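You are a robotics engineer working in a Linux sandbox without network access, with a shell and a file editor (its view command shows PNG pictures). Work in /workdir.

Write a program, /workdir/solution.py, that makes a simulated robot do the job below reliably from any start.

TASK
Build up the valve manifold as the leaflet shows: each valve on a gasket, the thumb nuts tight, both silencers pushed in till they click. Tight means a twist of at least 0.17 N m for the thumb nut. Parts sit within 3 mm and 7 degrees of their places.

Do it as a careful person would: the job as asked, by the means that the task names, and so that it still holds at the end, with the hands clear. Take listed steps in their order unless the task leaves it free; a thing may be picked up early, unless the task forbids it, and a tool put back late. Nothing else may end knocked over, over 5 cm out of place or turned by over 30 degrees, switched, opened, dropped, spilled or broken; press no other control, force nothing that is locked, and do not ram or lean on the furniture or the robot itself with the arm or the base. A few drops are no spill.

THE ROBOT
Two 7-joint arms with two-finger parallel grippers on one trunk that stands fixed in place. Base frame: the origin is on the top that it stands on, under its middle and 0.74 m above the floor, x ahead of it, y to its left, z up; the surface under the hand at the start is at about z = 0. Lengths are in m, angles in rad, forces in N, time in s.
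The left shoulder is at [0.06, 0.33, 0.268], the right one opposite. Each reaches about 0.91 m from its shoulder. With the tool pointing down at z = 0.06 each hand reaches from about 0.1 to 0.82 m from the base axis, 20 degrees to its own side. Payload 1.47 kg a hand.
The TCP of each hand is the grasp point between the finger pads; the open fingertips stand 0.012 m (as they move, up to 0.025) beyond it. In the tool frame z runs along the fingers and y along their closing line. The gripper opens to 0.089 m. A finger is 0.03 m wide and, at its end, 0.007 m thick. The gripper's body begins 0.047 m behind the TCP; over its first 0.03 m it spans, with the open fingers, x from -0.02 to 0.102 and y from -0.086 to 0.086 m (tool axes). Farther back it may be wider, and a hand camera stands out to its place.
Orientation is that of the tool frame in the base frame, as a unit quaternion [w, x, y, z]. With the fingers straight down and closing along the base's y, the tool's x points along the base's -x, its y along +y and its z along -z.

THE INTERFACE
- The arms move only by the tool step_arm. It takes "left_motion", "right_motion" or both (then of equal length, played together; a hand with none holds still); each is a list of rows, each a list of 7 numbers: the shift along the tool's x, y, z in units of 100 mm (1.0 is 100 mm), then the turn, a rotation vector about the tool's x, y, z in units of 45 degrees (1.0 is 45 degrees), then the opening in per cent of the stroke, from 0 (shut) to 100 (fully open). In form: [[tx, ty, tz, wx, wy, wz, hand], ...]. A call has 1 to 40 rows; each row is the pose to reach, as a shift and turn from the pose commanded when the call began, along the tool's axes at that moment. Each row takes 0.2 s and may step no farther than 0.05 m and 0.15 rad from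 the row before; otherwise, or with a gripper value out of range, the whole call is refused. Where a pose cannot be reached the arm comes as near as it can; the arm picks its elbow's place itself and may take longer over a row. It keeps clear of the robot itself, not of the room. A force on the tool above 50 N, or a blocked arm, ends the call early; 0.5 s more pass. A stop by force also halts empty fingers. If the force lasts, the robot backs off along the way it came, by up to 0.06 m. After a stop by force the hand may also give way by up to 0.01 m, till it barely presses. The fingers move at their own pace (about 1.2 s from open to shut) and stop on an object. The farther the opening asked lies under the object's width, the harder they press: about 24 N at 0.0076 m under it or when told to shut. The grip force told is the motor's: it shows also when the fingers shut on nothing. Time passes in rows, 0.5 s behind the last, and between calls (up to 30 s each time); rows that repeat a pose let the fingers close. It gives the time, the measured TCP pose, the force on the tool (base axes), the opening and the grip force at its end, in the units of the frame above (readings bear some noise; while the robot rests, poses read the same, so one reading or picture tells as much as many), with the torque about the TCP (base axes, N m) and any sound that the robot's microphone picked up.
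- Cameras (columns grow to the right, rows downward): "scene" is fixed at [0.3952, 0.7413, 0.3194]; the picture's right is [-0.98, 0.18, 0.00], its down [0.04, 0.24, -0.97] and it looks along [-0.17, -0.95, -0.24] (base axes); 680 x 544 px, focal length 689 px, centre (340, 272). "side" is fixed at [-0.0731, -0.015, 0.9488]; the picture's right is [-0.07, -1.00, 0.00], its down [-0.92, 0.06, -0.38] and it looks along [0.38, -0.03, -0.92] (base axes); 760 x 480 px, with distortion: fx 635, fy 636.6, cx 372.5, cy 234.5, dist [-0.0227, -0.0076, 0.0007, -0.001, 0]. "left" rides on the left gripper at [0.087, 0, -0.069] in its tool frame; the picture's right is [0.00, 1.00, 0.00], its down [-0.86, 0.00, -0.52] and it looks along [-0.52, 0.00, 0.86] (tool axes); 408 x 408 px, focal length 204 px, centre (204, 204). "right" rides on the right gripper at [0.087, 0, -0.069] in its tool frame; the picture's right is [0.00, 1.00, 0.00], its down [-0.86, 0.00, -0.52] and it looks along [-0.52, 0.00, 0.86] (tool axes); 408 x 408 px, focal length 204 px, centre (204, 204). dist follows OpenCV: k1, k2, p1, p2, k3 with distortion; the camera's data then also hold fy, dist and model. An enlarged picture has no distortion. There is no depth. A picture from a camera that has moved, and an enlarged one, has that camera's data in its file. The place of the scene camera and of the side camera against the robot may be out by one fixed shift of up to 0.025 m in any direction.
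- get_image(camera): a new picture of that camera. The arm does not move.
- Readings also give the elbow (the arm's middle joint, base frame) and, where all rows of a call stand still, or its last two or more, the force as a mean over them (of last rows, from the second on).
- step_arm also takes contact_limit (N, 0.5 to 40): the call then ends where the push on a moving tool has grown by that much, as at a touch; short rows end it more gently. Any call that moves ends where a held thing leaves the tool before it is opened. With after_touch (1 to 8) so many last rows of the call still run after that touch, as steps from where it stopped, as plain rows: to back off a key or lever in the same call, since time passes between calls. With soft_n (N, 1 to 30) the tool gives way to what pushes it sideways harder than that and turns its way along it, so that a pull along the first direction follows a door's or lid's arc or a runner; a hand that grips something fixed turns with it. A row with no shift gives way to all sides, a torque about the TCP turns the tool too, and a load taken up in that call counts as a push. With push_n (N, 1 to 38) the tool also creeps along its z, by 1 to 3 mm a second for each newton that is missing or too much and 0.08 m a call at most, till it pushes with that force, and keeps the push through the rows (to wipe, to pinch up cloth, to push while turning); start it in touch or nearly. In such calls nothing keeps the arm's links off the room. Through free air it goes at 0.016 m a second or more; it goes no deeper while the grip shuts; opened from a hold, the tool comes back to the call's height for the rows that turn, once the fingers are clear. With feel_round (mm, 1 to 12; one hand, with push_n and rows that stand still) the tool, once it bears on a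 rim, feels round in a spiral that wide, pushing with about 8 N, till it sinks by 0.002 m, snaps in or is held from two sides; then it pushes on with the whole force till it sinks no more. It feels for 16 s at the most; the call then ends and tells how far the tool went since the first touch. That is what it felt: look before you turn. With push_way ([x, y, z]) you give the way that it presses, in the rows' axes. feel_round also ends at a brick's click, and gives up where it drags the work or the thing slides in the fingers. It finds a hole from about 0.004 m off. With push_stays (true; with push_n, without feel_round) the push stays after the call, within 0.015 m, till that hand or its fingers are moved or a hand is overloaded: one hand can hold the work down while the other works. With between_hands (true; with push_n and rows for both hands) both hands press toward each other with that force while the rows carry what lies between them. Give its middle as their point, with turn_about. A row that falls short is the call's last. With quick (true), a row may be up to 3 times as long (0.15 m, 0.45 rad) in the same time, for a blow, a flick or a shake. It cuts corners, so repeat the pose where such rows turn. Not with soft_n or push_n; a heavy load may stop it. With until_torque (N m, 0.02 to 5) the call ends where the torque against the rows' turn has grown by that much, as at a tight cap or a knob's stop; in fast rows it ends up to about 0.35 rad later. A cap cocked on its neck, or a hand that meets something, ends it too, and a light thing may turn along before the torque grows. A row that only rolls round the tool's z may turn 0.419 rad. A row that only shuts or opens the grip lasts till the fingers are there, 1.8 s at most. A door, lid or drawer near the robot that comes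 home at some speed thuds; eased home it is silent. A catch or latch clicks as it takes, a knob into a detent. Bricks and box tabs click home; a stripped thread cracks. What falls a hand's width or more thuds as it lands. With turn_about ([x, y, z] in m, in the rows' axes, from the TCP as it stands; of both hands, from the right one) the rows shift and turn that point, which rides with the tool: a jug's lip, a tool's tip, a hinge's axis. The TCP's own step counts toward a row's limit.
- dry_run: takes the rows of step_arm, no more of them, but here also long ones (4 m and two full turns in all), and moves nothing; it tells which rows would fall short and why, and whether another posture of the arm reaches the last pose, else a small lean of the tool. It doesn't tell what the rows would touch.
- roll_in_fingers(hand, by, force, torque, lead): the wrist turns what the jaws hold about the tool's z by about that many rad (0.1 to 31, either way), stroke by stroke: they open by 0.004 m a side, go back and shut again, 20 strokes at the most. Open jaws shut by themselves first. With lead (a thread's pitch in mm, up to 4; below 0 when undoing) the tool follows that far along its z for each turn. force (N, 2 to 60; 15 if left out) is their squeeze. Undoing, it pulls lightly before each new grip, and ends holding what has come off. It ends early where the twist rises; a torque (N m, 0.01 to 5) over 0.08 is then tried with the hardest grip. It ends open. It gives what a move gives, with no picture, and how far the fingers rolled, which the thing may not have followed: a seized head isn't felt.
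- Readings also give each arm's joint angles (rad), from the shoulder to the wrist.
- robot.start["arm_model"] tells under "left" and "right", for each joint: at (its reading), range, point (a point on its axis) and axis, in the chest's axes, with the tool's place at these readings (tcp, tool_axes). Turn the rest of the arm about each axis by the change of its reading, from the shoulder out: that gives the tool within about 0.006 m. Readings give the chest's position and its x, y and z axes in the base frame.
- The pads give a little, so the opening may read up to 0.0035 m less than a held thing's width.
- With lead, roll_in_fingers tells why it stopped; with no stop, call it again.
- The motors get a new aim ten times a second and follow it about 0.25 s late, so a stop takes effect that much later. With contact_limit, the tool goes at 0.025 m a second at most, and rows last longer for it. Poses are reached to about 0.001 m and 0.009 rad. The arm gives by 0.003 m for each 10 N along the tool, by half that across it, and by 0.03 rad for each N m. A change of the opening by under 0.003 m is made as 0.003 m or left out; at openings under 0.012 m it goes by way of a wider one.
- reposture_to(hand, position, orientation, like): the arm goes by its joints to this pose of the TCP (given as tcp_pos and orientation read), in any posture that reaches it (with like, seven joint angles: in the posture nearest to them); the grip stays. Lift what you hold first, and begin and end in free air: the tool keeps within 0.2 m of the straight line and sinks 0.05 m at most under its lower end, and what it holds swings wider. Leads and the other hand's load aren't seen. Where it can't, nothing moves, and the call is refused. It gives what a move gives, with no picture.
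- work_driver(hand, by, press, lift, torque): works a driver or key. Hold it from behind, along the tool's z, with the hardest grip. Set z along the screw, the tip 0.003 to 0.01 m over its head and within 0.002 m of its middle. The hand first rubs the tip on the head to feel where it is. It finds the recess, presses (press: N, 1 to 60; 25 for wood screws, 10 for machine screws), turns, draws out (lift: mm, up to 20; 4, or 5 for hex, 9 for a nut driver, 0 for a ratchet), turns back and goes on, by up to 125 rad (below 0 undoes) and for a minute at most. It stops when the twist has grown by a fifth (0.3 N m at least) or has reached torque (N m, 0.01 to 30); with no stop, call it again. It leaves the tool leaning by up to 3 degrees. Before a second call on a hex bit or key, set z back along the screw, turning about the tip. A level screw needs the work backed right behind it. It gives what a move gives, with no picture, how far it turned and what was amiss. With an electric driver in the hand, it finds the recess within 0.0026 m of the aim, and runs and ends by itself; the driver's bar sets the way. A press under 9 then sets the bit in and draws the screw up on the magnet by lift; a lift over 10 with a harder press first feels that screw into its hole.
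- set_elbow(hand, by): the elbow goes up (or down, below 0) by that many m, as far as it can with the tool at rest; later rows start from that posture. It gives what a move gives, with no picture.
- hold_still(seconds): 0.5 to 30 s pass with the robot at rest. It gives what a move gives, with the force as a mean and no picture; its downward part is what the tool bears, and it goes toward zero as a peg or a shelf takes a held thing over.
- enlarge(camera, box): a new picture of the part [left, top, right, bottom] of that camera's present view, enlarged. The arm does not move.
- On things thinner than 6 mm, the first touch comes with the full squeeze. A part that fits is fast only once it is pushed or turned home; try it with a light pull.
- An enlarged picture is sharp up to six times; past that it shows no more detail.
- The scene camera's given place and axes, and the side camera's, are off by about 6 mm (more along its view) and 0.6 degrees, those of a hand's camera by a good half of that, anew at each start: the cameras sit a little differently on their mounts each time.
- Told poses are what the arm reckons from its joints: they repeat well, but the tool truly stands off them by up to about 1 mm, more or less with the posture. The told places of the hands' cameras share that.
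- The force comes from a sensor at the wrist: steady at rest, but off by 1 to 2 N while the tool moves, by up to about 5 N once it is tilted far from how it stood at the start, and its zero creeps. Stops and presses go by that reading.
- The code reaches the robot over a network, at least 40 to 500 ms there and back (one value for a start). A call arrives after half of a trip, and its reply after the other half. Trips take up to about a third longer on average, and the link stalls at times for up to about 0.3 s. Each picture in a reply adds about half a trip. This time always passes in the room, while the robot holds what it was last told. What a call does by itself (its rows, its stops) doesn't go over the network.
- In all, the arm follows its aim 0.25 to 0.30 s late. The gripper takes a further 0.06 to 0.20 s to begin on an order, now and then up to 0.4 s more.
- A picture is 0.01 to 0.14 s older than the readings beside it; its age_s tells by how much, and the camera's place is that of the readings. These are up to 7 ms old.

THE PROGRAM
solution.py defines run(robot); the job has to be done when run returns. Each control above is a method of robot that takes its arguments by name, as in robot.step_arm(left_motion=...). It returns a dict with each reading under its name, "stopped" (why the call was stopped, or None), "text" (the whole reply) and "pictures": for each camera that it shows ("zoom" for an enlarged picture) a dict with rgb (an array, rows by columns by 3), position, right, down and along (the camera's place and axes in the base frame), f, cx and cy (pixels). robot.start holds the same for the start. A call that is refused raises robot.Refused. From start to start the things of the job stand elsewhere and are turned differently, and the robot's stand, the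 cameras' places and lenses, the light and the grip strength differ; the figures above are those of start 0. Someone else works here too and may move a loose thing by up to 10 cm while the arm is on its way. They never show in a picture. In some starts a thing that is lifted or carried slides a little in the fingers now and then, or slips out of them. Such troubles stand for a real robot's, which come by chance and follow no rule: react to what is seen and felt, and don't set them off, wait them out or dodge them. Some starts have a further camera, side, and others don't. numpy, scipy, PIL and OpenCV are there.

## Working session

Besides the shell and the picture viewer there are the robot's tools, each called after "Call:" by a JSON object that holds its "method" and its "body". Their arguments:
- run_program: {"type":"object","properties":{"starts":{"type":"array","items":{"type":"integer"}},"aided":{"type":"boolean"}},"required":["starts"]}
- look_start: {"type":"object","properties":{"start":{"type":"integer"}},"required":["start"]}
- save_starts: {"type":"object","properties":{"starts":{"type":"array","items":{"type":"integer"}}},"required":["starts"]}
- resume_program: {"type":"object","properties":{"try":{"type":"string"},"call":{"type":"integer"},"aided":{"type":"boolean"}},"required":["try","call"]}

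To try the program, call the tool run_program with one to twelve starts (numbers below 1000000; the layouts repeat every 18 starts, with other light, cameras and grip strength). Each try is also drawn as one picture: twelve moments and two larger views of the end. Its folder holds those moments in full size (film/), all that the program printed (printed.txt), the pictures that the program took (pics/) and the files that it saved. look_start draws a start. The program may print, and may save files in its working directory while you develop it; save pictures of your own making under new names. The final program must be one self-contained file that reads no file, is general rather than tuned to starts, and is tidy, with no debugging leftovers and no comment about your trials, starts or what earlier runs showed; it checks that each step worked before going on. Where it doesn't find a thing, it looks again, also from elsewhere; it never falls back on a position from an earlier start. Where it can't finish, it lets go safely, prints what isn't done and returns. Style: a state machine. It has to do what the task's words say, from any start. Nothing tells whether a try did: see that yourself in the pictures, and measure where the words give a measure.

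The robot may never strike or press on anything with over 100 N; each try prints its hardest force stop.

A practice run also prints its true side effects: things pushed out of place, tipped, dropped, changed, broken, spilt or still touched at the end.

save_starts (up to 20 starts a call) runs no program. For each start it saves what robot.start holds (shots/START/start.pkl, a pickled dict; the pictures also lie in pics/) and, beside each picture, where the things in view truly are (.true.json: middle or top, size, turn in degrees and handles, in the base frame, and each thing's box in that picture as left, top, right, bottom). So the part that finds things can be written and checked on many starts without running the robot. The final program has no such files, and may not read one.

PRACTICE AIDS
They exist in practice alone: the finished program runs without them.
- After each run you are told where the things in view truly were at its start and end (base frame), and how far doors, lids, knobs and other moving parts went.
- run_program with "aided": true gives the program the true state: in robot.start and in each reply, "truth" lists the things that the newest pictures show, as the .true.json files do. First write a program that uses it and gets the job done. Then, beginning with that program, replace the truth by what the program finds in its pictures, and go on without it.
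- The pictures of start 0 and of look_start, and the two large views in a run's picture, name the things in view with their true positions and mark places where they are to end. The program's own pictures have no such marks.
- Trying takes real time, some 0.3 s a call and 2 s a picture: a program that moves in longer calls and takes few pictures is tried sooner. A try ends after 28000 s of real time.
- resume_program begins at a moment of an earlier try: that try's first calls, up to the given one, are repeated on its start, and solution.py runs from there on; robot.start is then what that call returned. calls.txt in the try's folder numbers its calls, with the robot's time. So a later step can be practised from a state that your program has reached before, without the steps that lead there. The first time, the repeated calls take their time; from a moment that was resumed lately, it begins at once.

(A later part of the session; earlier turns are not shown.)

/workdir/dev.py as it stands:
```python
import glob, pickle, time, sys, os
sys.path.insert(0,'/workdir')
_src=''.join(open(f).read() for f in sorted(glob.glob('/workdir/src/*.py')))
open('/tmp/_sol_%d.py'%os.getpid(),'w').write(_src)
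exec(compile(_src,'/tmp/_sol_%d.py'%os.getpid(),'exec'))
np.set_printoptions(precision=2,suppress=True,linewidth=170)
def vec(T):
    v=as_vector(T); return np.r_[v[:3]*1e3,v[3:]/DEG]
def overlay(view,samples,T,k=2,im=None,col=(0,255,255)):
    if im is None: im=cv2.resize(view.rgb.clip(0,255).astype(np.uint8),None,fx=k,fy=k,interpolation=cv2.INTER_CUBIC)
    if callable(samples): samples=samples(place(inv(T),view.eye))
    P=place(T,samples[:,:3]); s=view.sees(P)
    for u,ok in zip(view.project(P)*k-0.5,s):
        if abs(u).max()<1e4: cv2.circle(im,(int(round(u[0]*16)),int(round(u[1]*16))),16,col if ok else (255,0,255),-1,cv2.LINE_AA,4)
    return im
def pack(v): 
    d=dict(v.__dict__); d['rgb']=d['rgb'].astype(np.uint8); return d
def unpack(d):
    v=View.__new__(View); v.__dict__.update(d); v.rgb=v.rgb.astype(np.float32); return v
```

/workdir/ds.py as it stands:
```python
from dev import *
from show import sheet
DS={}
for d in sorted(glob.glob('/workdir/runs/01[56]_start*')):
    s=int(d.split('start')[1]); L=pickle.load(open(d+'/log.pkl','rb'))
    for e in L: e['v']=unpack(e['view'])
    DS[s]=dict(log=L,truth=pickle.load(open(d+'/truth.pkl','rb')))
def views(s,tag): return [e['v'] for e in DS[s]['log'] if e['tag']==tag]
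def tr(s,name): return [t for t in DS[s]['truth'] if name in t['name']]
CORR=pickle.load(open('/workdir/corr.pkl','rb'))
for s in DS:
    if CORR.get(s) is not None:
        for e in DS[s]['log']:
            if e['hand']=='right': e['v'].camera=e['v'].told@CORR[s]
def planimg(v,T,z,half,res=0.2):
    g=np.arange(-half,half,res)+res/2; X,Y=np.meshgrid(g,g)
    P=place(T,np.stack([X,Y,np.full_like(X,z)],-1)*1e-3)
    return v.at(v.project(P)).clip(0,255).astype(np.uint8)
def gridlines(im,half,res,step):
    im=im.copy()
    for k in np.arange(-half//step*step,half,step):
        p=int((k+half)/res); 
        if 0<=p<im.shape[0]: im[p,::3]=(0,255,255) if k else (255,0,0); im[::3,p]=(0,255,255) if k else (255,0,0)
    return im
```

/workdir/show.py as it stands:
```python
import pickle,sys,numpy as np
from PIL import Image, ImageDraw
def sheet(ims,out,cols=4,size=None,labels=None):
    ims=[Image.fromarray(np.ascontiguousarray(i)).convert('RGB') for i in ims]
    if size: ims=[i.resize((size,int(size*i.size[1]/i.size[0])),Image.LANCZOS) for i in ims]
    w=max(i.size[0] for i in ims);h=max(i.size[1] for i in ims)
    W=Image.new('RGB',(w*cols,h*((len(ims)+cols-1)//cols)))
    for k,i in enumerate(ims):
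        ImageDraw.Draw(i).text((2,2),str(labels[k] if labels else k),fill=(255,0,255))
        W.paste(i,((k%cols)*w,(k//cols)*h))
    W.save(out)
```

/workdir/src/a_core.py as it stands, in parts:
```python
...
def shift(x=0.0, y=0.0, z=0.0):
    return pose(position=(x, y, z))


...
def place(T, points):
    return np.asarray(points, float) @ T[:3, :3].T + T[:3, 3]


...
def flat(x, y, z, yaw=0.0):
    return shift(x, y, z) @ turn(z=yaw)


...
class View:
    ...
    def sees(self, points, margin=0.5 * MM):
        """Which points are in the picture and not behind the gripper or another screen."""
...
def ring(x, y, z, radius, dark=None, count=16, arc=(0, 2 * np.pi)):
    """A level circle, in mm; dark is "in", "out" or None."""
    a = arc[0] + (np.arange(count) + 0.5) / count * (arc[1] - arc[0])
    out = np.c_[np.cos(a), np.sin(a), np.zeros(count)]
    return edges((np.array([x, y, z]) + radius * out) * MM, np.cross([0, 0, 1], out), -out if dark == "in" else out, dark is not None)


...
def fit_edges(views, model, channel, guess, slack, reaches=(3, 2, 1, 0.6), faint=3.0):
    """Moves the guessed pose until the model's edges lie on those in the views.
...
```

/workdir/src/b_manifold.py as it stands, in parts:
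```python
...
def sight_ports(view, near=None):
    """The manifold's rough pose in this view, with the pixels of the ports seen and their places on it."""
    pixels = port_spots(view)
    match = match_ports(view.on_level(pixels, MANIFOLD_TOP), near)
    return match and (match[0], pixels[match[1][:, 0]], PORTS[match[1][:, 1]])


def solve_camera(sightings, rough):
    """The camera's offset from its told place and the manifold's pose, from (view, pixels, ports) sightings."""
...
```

View /workdir/v/y.png

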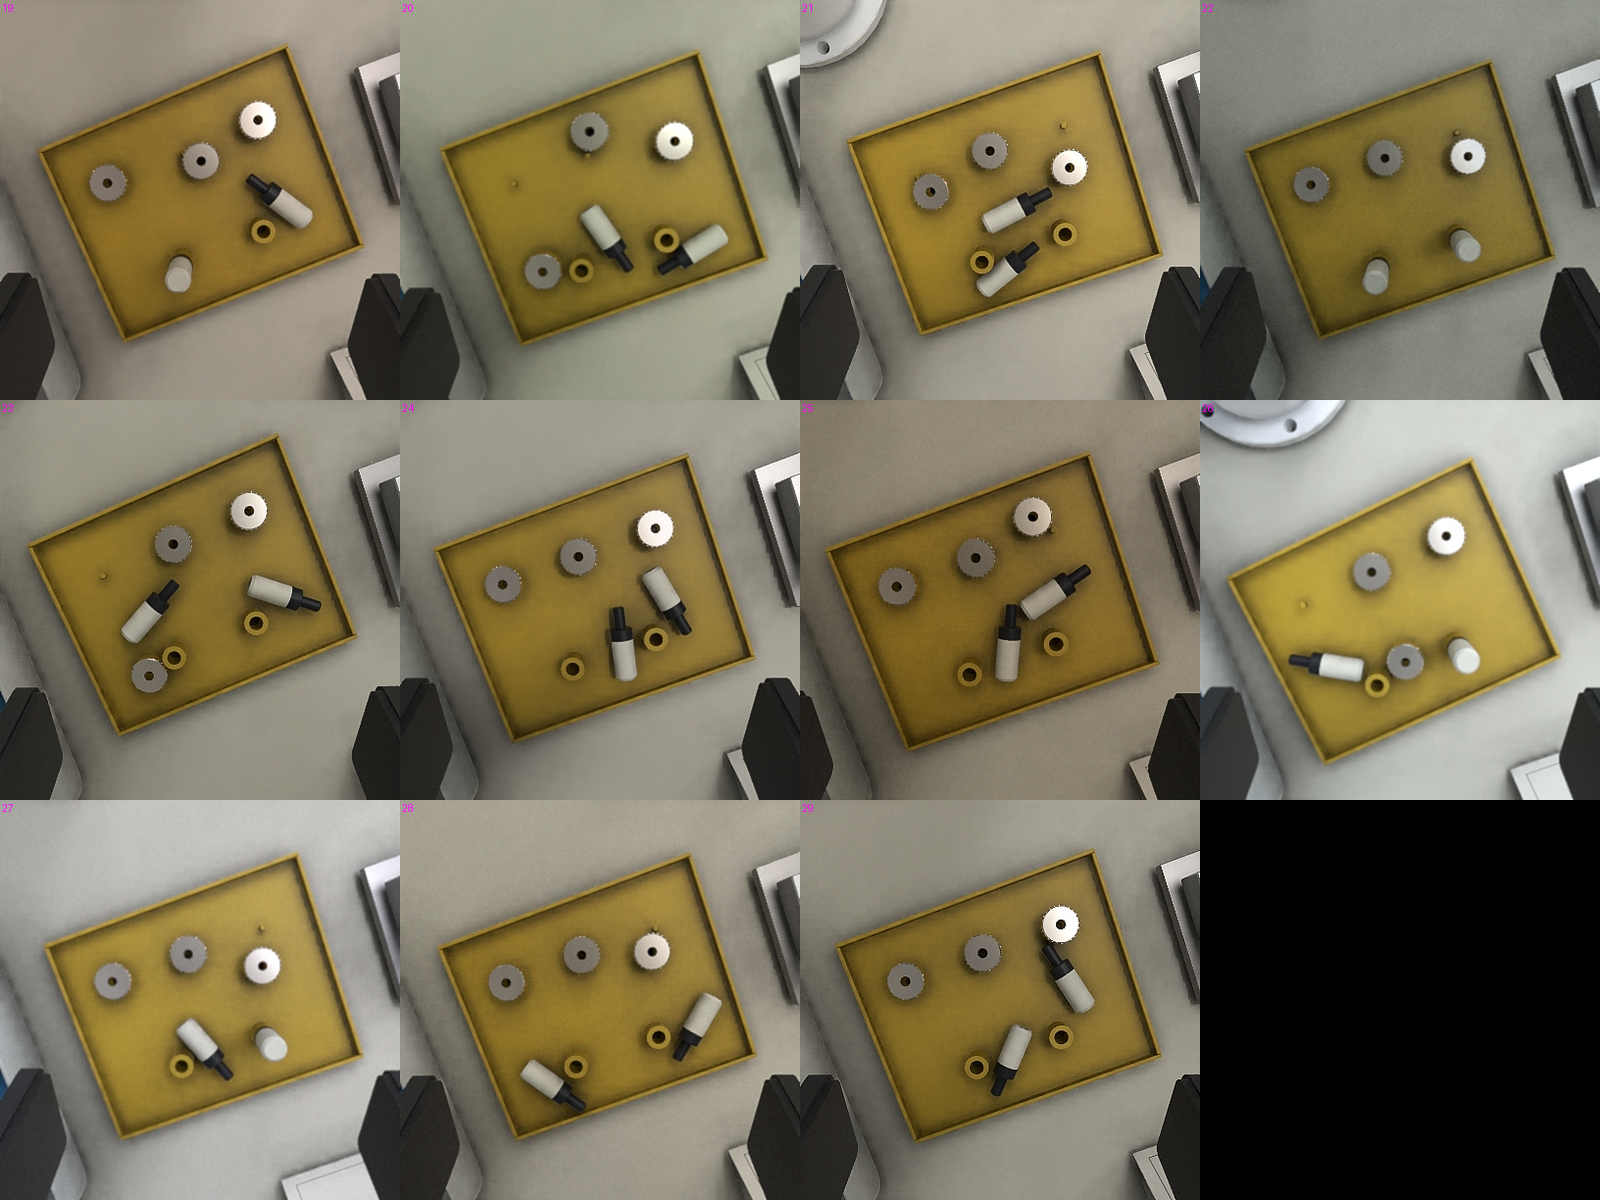

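View /workdir/v/l.png

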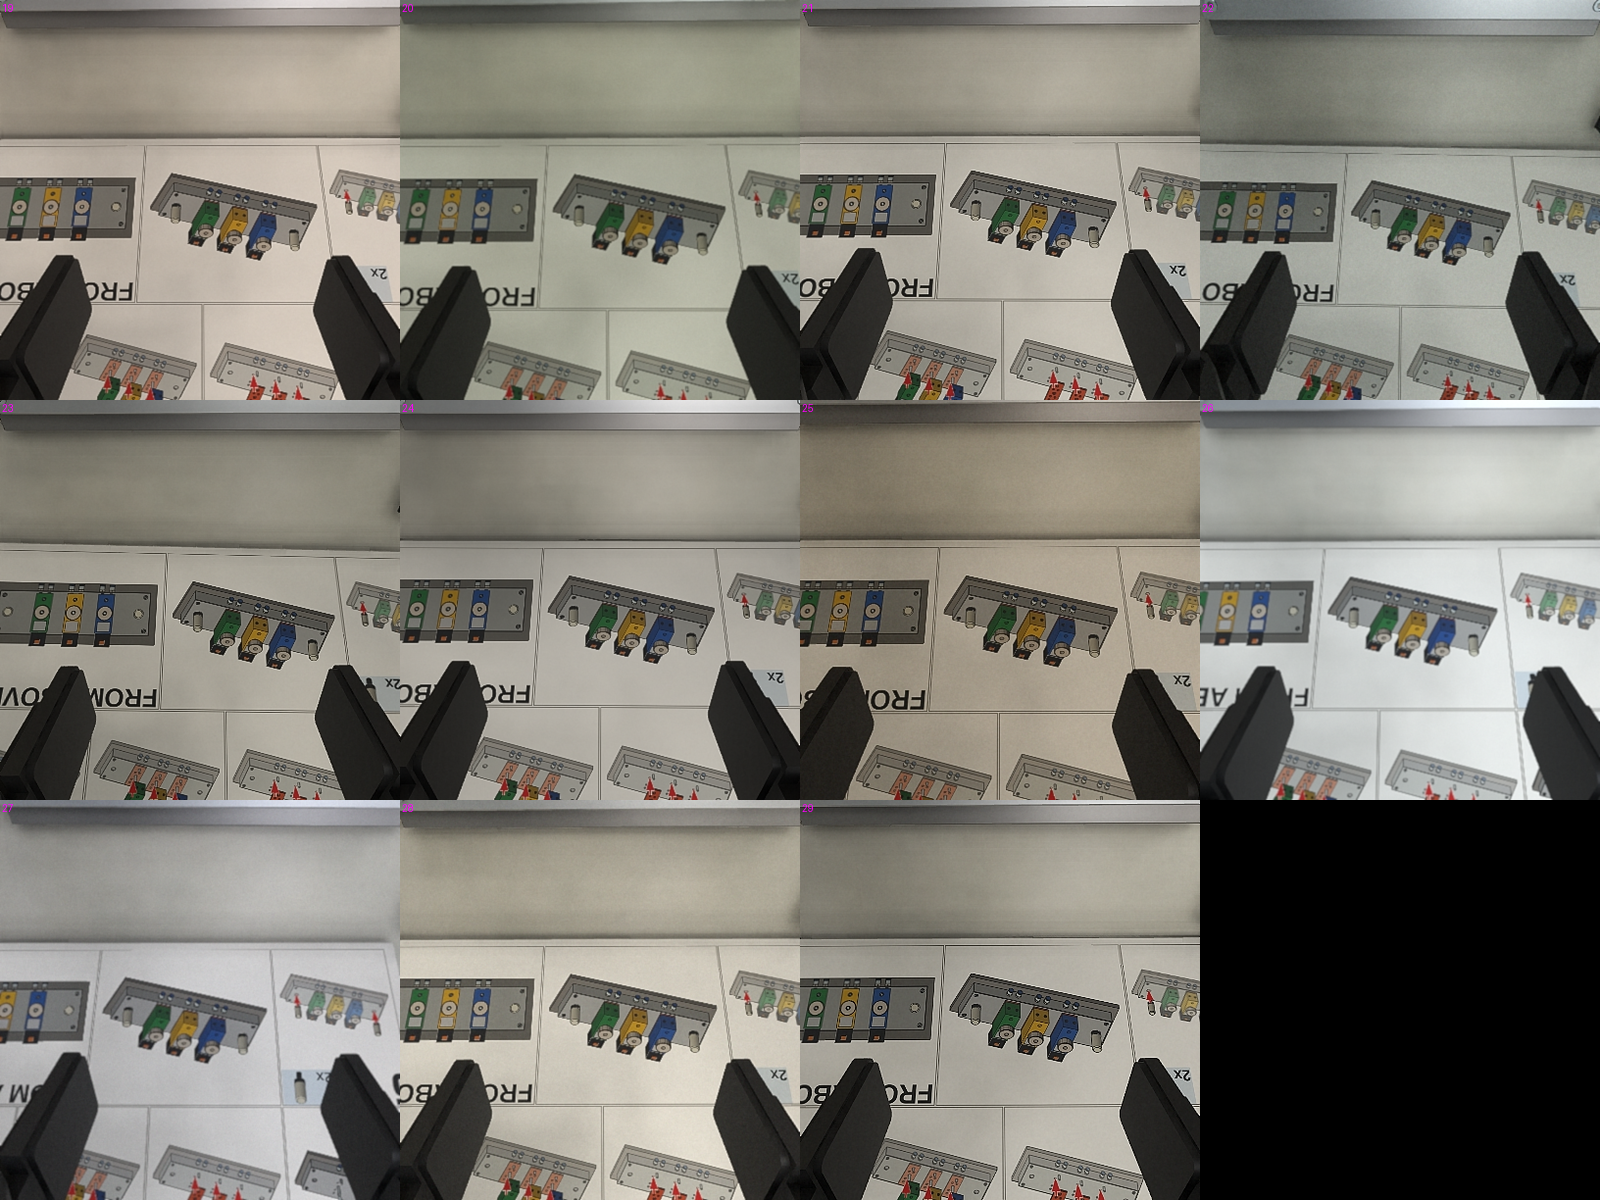

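```bash
cd /workdir && for d in 009 010 011 012 013; do echo == $d; ls runs/${d}_start0 | tr '\n' ' '; echo; done; tail -n 12 runs/013_start0/calls.txt | cut -c1-250; cut -c1-260 runs/013_start0/o.txt | head -50; nproc; free -g
```

```text
== 009
calls.txt film film.png log.pkl o.txt pics printed.txt solution.py 
== 010
calls.txt film film.png log.pkl o.txt pics printed.txt solution.py 
== 011
calls.txt film film.png log.pkl o.txt pics printed.txt solution.py 
== 012
calls.txt film film.png log.pkl o.txt pics printed.txt solution.py 
== 013
calls.txt film film.png log.pkl o.txt pics printed.txt solution.py 
178 381.8 s step_arm
179 384.0 s step_arm
180 384.1 s get_image
181 385.3 s step_arm
182 385.4 s get_image
183 390.8 s step_arm
184 391.6 s step_arm
185 393.0 s step_arm
186 396.8 s step_arm
187 396.9 s get_image
188 398.1 s step_arm
189 398.2 s get_image
0.41 8 0  | 0]] [-0.11, -0.05, 0.11] 0.0241 23.7 [(69.0, 0.072)] 2.241 282.7
[(69.0, 0.072)]
0.41 8 0  | 0]] [-0.04, -0.12, -0.08] 0.0241 23.9 [(67.0, 0.072)] 2.241 294.7
[(67.0, 0.072)]
0.41 8 0  | 0]] [-0.11, -0.04, 0.07] 0.0241 23.7 [(66.0, 0.072)] 2.251 306.7
[(66.0, 0.072)]
0.2 16 0  | 0.0, 1.0]] [-0.13, -0.02, 0.03] 0.0245 24.0 [(65.0, 0.072)] 2.166 320.1
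[(65.0, 0.072)]
0.08 30 0  | 0]] [-0.07, 0.03, 0.1] 0.0245 24.1 [(64.0, 0.072)] 1.426 336.2
[(64.0, 0.072)]
0.41 8 -0.004  | 0]] [-0.09, -0.1, 0.15] 0.0241 24.1 [(64.0, 0.072)] 2.258 346.0
[(64.0, 0.072)]
0.2 16 -0.004  | 0]] [-0.05, 0.0, 0.15] 0.0245 23.8 [(63.0, 0.072)] 2.178 358.5
[(63.0, 0.072)]
0.08 30 -0.004  | 0]] [-0.04, -0.12, 0.15] 0.0245 24.6 [(62.0, 0.072)] 1.44 374.1
[(62.0, 0.072)]
0.41 8 0.004  | 0]] [-0.09, 0.04, 0.13] 0.0245 24.5 [(62.0, 0.072)] 2.238 384.0
[(62.0, 0.072)]
0.2 16 0.004  | 0]] [-0.09, 0.0, 0.18] 0.0245 23.6 [(61.0, 0.072)] 2.178 396.8
[(61.0, 0.072)]
113.77067112922668
2
               total        used        free      shared  buff/cache   available
Mem:               3           0           3           0           0           3
Swap:              0           0           0
```

```bash
cd /workdir && cut -c1-240 runs/009_start0/o.txt | head -40; echo; cut -c1-240 runs/012_start0/o.txt | head -40; cat kin.py | head -40
```

```text
lie [ 262.13 -252.47    5.05    0.     -0.01    0.  ] 0.875
down False [ 0.03  0.37 -0.13 -0.23  0.   -0.  ]
grip 0.0245 23.7 [-0.2  0.3  0.2]
held2 [ 0.34  0.67  0.05 -0.33 -0.5  -0.  ] 0.828125 0.0245
 hold [  0.47   0.18 -28.99  -0.23   0.     0.  ]
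aim err [ 0.22 -0.56  3.21 -0.04  0.12  0.15]
seat True [ 0.67 -0.07 -4.89 -0.04  0.    0.15] [0.   0.34 0.38]
 s rolled: 12.008
strokes: 5 179.7 None [  -0.66   -0.57   -7.3     0.52    1.17 -147.91] 0.0374 [ 0.74 -0.21  0.04  2.69  0.02  0.65  0.2 ] [-0.2  0.4  0.3] [-0.05, -0.02, 0.0]
 s rolled: 12.008
strokes: 5 221.4 None [-0.27  1.35 -9.48  0.37 -1.19 64.06] 0.0371 [ 0.17 -0.25  0.64  2.69  0.25  0.65  2.62] [-0.2  0.4  0.2] [-0.07, -0.03, -0.01]
 s rolled: 12.008
strokes: 5 271.9 None [ -0.15   0.11 -13.18  -0.33  -1.58  96.06] 0.0371 [-0.03 -0.29  0.84  2.69  0.35  0.65  1.99] [0.  0.4 0.1] [-0.07, -0.01, -0.02]
 s rolled: 1.972
strokes: 3
stopped: the twist at the wrist rose to the torque asked for 297.9 the twist at the wrist rose to the torque asked for [ -0.51  -0.23 -14.2   -1.06  -1.16 172.92] 0.0367 [ 0.22 -0.23  0.58  2.69  0.21  0.63  0.75] [-0.2  0.5  0.3] [-0.08, -

free [-0.11, -0.05, -0.02] [(-166.0, 0.072)] [ 0.41 -0.21  0.38  2.68  0.13  0.66 -0.89]
-97.7 0.0 0.0241 23.8 [(-174.0, 0.072)]
-105.9 -0.01 0.0241 24.7 
-113.9 -0.01 0.0241 23.8 [(170.0, 0.072)]
-122.1 -0.02 0.0241 23.9 
-130.1 0.0 0.0241 24.1 [(153.0, 0.072)]
-137.9 -0.02 0.0241 24.1 
-145.9 0.0 0.0241 24.1 [(138.0, 0.072)]
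-154.1 0.01 0.0241 23.6 
-161.9 -0.01 0.0241 24.0 [(122.0, 0.072)]
-169.9 0.01 0.0241 23.9 
-172.1 0.01 0.0241 23.9 [(112.0, 0.072)]
-173.9 0.02 0.0241 23.8 
-176.2 0.01 0.0241 24.2 [(107.0, 0.072)]
-178.0 0.02 0.0241 24.0 
179.9 0.02 0.0241 23.5 [(103.0, 0.072)]
177.7 -0.01 0.0241 23.9 
176.1 0.03 0.0241 23.7 [(100.0, 0.072)]
174.2 0.03 0.0241 23.8 
171.8 0.05 0.0241 23.4 [(95.0, 0.072)]
169.9 0.04 0.0241 23.8 
168.0 0.06 0.0241 23.6 [(92.0, 0.072)]
165.9 0.06 0.0241 24.0 
163.9 0.09 0.0241 24.0 [(88.0, 0.072)]
161.8 0.06 0.0241 24.2 
160.0 0.13 0.0241 23.5 [(84.0, 0.072)]
158.4 0.11 0.0241 23.9 
156.1 0.14 0.0241 23.9 [(80.0, 0.072)]
154.3 0.13 0.0241 24.1 
152.0 0.14 0.0241 24.3 [(78.0, 0.072)]
150.1 0.14 0.0241 22.9 
148.0 0.18 0.0245 23.8 [(76.0, 0.072)]
145.8 0.17 0.0245 23.9 
143.9 0.13 0.0245 23.5 [(75.0, 0.072)]
142.1 0.1 0.0245 23.9 
140.0 0.08 0.0245 23.8 [(75.0, 0.072)]
138.1 0.12 0.0245 24.1 
136.0 0.09 0.0241 24.7 [(75.0, 0.072)]
133.9 0.12 0.0241 24.0 
132.0 0.15 0.0241 24.2 [(74.0, 0.072)]
from dev import *
_d=pickle.load(open('/workdir/shots/0/start.pkl','rb'))
AM=_d['arm_model']; CH=np.array([0,0,0.268])
def fk(side,q,pts=False):
    m=AM[side]; T=np.eye(4); out=[]
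    for a,p,ax,qi in zip(m['at'],m['point'],m['axis'],q):
        out.append(place(T,p)+CH)
        T=T@shift(*p)@turn(*(unit(np.array(ax))*(qi-a)))@shift(*(-np.array(p)))
    T=shift(*CH)@T@pose(Rotation.from_matrix(np.array(m['tool_axes']).T).as_matrix(),m['tcp'])
    return (T,np.array(out)) if pts else T
def ik(side,T,q0,w=1e-4):
    lo,hi=np.array(AM[side]['range']).T
    f=lambda q: np.r_[as_vector(inv(T)@fk(side,q))*[1,1,1,.2,.2,.2],w*(q-q0)]
    r=least_squares(f,np.clip(q0,lo+1e-3,hi-1e-3),bounds=(lo,hi)); return r.x,np.linalg.norm(r.fun[:6])
```

```bash
cd /workdir && cat > t_port.py <<'EOF'
from ds import *
ims=[]
for s in DS:
    if CORR.get(s) is None: continue
    V=views(s,'cal'); m=tr(s,'manifold')[0]['centre']; M=flat(m[0],m[1],MANIFOLD_TOP)
    S=[(v,*x[1:]) for v in V for x in [sight_ports(v,M)] if x]
    c,M,rms=solve_camera(S,M)
    out=[]
    for y in EXHAUSTS:
        for r in (4.0,4.5,5):
            W=[v for v in V+views(s,'find') if v.sees(place(M,[(0,y*MM,0)]))[0]]
            T,sh=fit_edges(W,lambda e:ring(0,0,0,r,'in',32),GREY,M@shift(y=y*MM),[2,2,0,0,0,0]); out.append((len(W),r,np.round(vec(inv(M)@T)[:2],1),round(sh,2)))
    print(s,vec(M),out)
    if len(ims)<4:
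        for v in (V[5],V[6]):
            ims.append(gridlines(planimg(v,M@shift(y=(103 if v is V[5] else -103)*MM),0,20,0.1),20,0.1,5))
sheet(ims,'v/port.png',4)
print(pickle.load(open('/workdir/shots/0/start.pkl','rb'))['arm_model']['right']['range'],pickle.load(open('/workdir/shots/0/start.pkl','rb'))['arm_model']['left']['range'])
EOF
python3 t_port.py; cat runs/017_start21/solution.py | head -40; cut -c1-400 runs/017_start21/o.txt | head; head -20 runs/017_start21/calls.txt
```

```text
23 [302.97   9.98  34.54  -0.04  -0.01   0.14] [(1, 4.0, array([  0.2, 103. ]), 0.66), (1, 4.5, array([  0. , 103.6]), 1.0), (1, 5, array([  0.3, 103.2]), 0.66), (2, 4.0, array([  -0., -103.]), 0.86), (2, 4.5, array([  -0.4, -103.4]), 0.77), (2, 5, array([   0.1, -104.1]), 0.66)]
24 [303.8   10.83  33.77   0.1   -0.    -0.  ] [(1, 4.0, array([ -0. , 103.4]), 0.59), (1, 4.5, array([ -0.1, 104.1]), 1.0), (1, 5, array([ -0.3, 103.9]), 0.97), (2, 4.0, array([  -0.5, -102.7]), 0.75), (2, 4.5, array([  -0.3, -103.3]), 0.75), (2, 5, array([  -0.2, -103.9]), 0.8)]
25 [303.21 -39.41  34.8    0.01  -0.05   0.22] [(1, 4.0, array([ -0.2, 103.4]), 0.56), (1, 4.5, array([  0.3, 103.6]), 1.0), (1, 5, array([  0.3, 103.4]), 1.0), (2, 4.0, array([  -0. , -102.8]), 0.86), (2, 4.5, array([  -0.1, -103.3]), 0.77), (2, 5, array([   0.4, -103. ]), 0.45)]
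26 [252.67 -39.98  34.01   0.     0.02  -0.01] [(1, 4.0, array([ -0.3, 103.5]), 0.78), (1, 4.5, array([ -0.5, 103.8]), 1.0), (1, 5, array([  0. , 103.3]), 0.5), (2, 4.0, array([  -0.3, -103. ]), 0.83), (2, 4.5, array([  -0.4, -103.4]), 0.78), (2, 5, array([   0.1, -104. ]), 0.5)]
27 [303.57 -39.1   33.01   0.02  -0.02   0.13] [(1, 4.0, array([  0.3, 103.9]), 0.66), (1, 4.5, array([  0. , 104.3]), 1.0), (1, 5, array([  0.4, 103.8]), 0.56), (2, 4.0, array([  -0.2, -102.9]), 0.98), (2, 4.5, array([  -0.2, -103.6]), 0.62), (2, 5, array([   0.2, -104.2]), 0.5)]
exec(open('/workdir/exp1.py').read())
def run(robot):
    rd={k:v for k,v in robot.start.items() if k!='pictures'}
    L,R=Hand(robot,'left',rd),Hand(robot,'right',rd)
    L.go_home()
    for p,yaw,tilt in(((0.3,0.25,0.04),0,0),((0.201,0.313,0.039),5,0),((0.201,0.313,0.039),5,20),((0.201,0.313,0.039),5,35),((0.201,0.313,0.039),185,-15),((0.204,0.271,0.039),2,15),((0.21,0.205,0.039),2,0),((0.3,0.42,0.04),-30,0)):
        T=tool_pose(p,yaw*DEG,tilt*DEG); t=time.time()
        r=robot.dry_run(left_motion=[L.row(X) for X in L.swing(L.aim,raised(T,0.1))+[T]])
        P(p,yaw,tilt,{k:v for k,v in r.items() if k not in('truth','text')},r['text'],time.time()-t)
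(0.3, 0.25, 0.04) 0 0 {'stopped': None, 'every row is in reach': '', 'pictures': {}} every row is in reach 0.053484439849853516
(0.201, 0.313, 0.039) 5 0 {'stopped': None, 'left hand would fall short': "row 1, 2 (row 1: the arm would meet the robot's body; short by 0.058 m and 0.017 rad; no clear posture reaches the last pose from here; it does with the tool turned by [-0.052, 0.524, 0.0] rad about the base axes)", 'pictures': {}} left hand would fall short: row 1, 2 (row 1: the arm would meet the robot's body; short by 0.
(0.201, 0.313, 0.039) 5 20 {'stopped': None, 'left hand would fall short': "row 2 (row 2: the arm would meet the robot's body; short by 0.051 m and 0.0 rad; no clear posture reaches the last pose from here; it does with the tool turned by [-0.192, 0.175, 0.07] rad about the base axes)", 'pictures': {}} left hand would fall short: row 2 (row 2: the arm would meet the robot's body; short by 0.051 m 
(0.201, 0.313, 0.039) 5 35 {'stopped': None, 'every row is in reach': '', 'pictures': {}} every row is in reach 0.06386017799377441
(0.201, 0.313, 0.039) 185 -15 {'stopped': None, 'left hand would fall short': "row 5, 6 (row 5: the arm would meet the robot's body; short by 0.027 m and 3.264 rad; another posture of the arm reaches the last pose)", 'pictures': {}} left hand would fall short: row 5, 6 (row 5: the arm would meet the robot's body; short by 0.027 m and 3.264 rad; another posture of the arm reaches the last pose) 0.5
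(0.204, 0.271, 0.039) 2 15 {'stopped': None, 'every row is in reach': '', 'pictures': {}} every row is in reach 0.062403202056884766
(0.21, 0.205, 0.039) 2 0 {'stopped': None, 'every row is in reach': '', 'pictures': {}} every row is in reach 0.06357192993164062
(0.3, 0.42, 0.04) -30 0 {'stopped': None, 'every row is in reach': '', 'pictures': {}} every row is in reach 0.06029486656188965
1 0.8 s step_arm
2 2.2 s reposture_to
3 3.2 s step_arm
4 4.8 s reposture_to
5 5.6 s step_arm
6 6.4 s reposture_to
7 6.5 s dry_run
8 6.5 s dry_run
9 6.6 s dry_run
10 6.6 s dry_run
11 6.7 s dry_run
12 6.7 s dry_run
13 6.8 s dry_run
14 6.8 s dry_runTraceback (most recent call last):
  File "/workdir/t_port.py", line 12, in <module>
    T,sh=fit_edges(W,lambda e:ring(0,0,0,r,'in',32),GREY,M@shift(y=y*MM),[2,2,0,0,0,0]); out.append((len(W),r,np.round(vec(inv(M)@T)[:2],1),round(sh,2)))
         ~~~~~~~~~^^^^^^^^^^^^^^^^^^^^^^^^^^^^^^^^^^^^^^^^^^^^^^^^^^^^^^^^^^^^^^^^^^^^^
  File "/tmp/_sol_2846.py", line 368, in fit_edges
    contrast = np.concatenate([match[3] for _, match in matches])
ValueError: need at least one array to concatenate
```

```bash
cd /workdir && sed -i 's/            T,sh=fit_edges/            if not W: continue\n            T,sh=fit_edges/' t_port.py && python3 t_port.py | tail -1
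```

```text
[[-3.05433, 3.05433], [-2.02458, 2.05949], [-3.05433, 3.05433], [-0.05236, 3.15905], [-3.05433, 3.05433], [-1.65806, 3.10669], [-3.05433, 3.05433]] [[-3.05433, 3.05433], [-2.02458, 2.05949], [-3.05433, 3.05433], [-0.05236, 3.15905], [-3.05433, 3.05433], [-1.65806, 3.10669], [-3.05433, 3.05433]]
```

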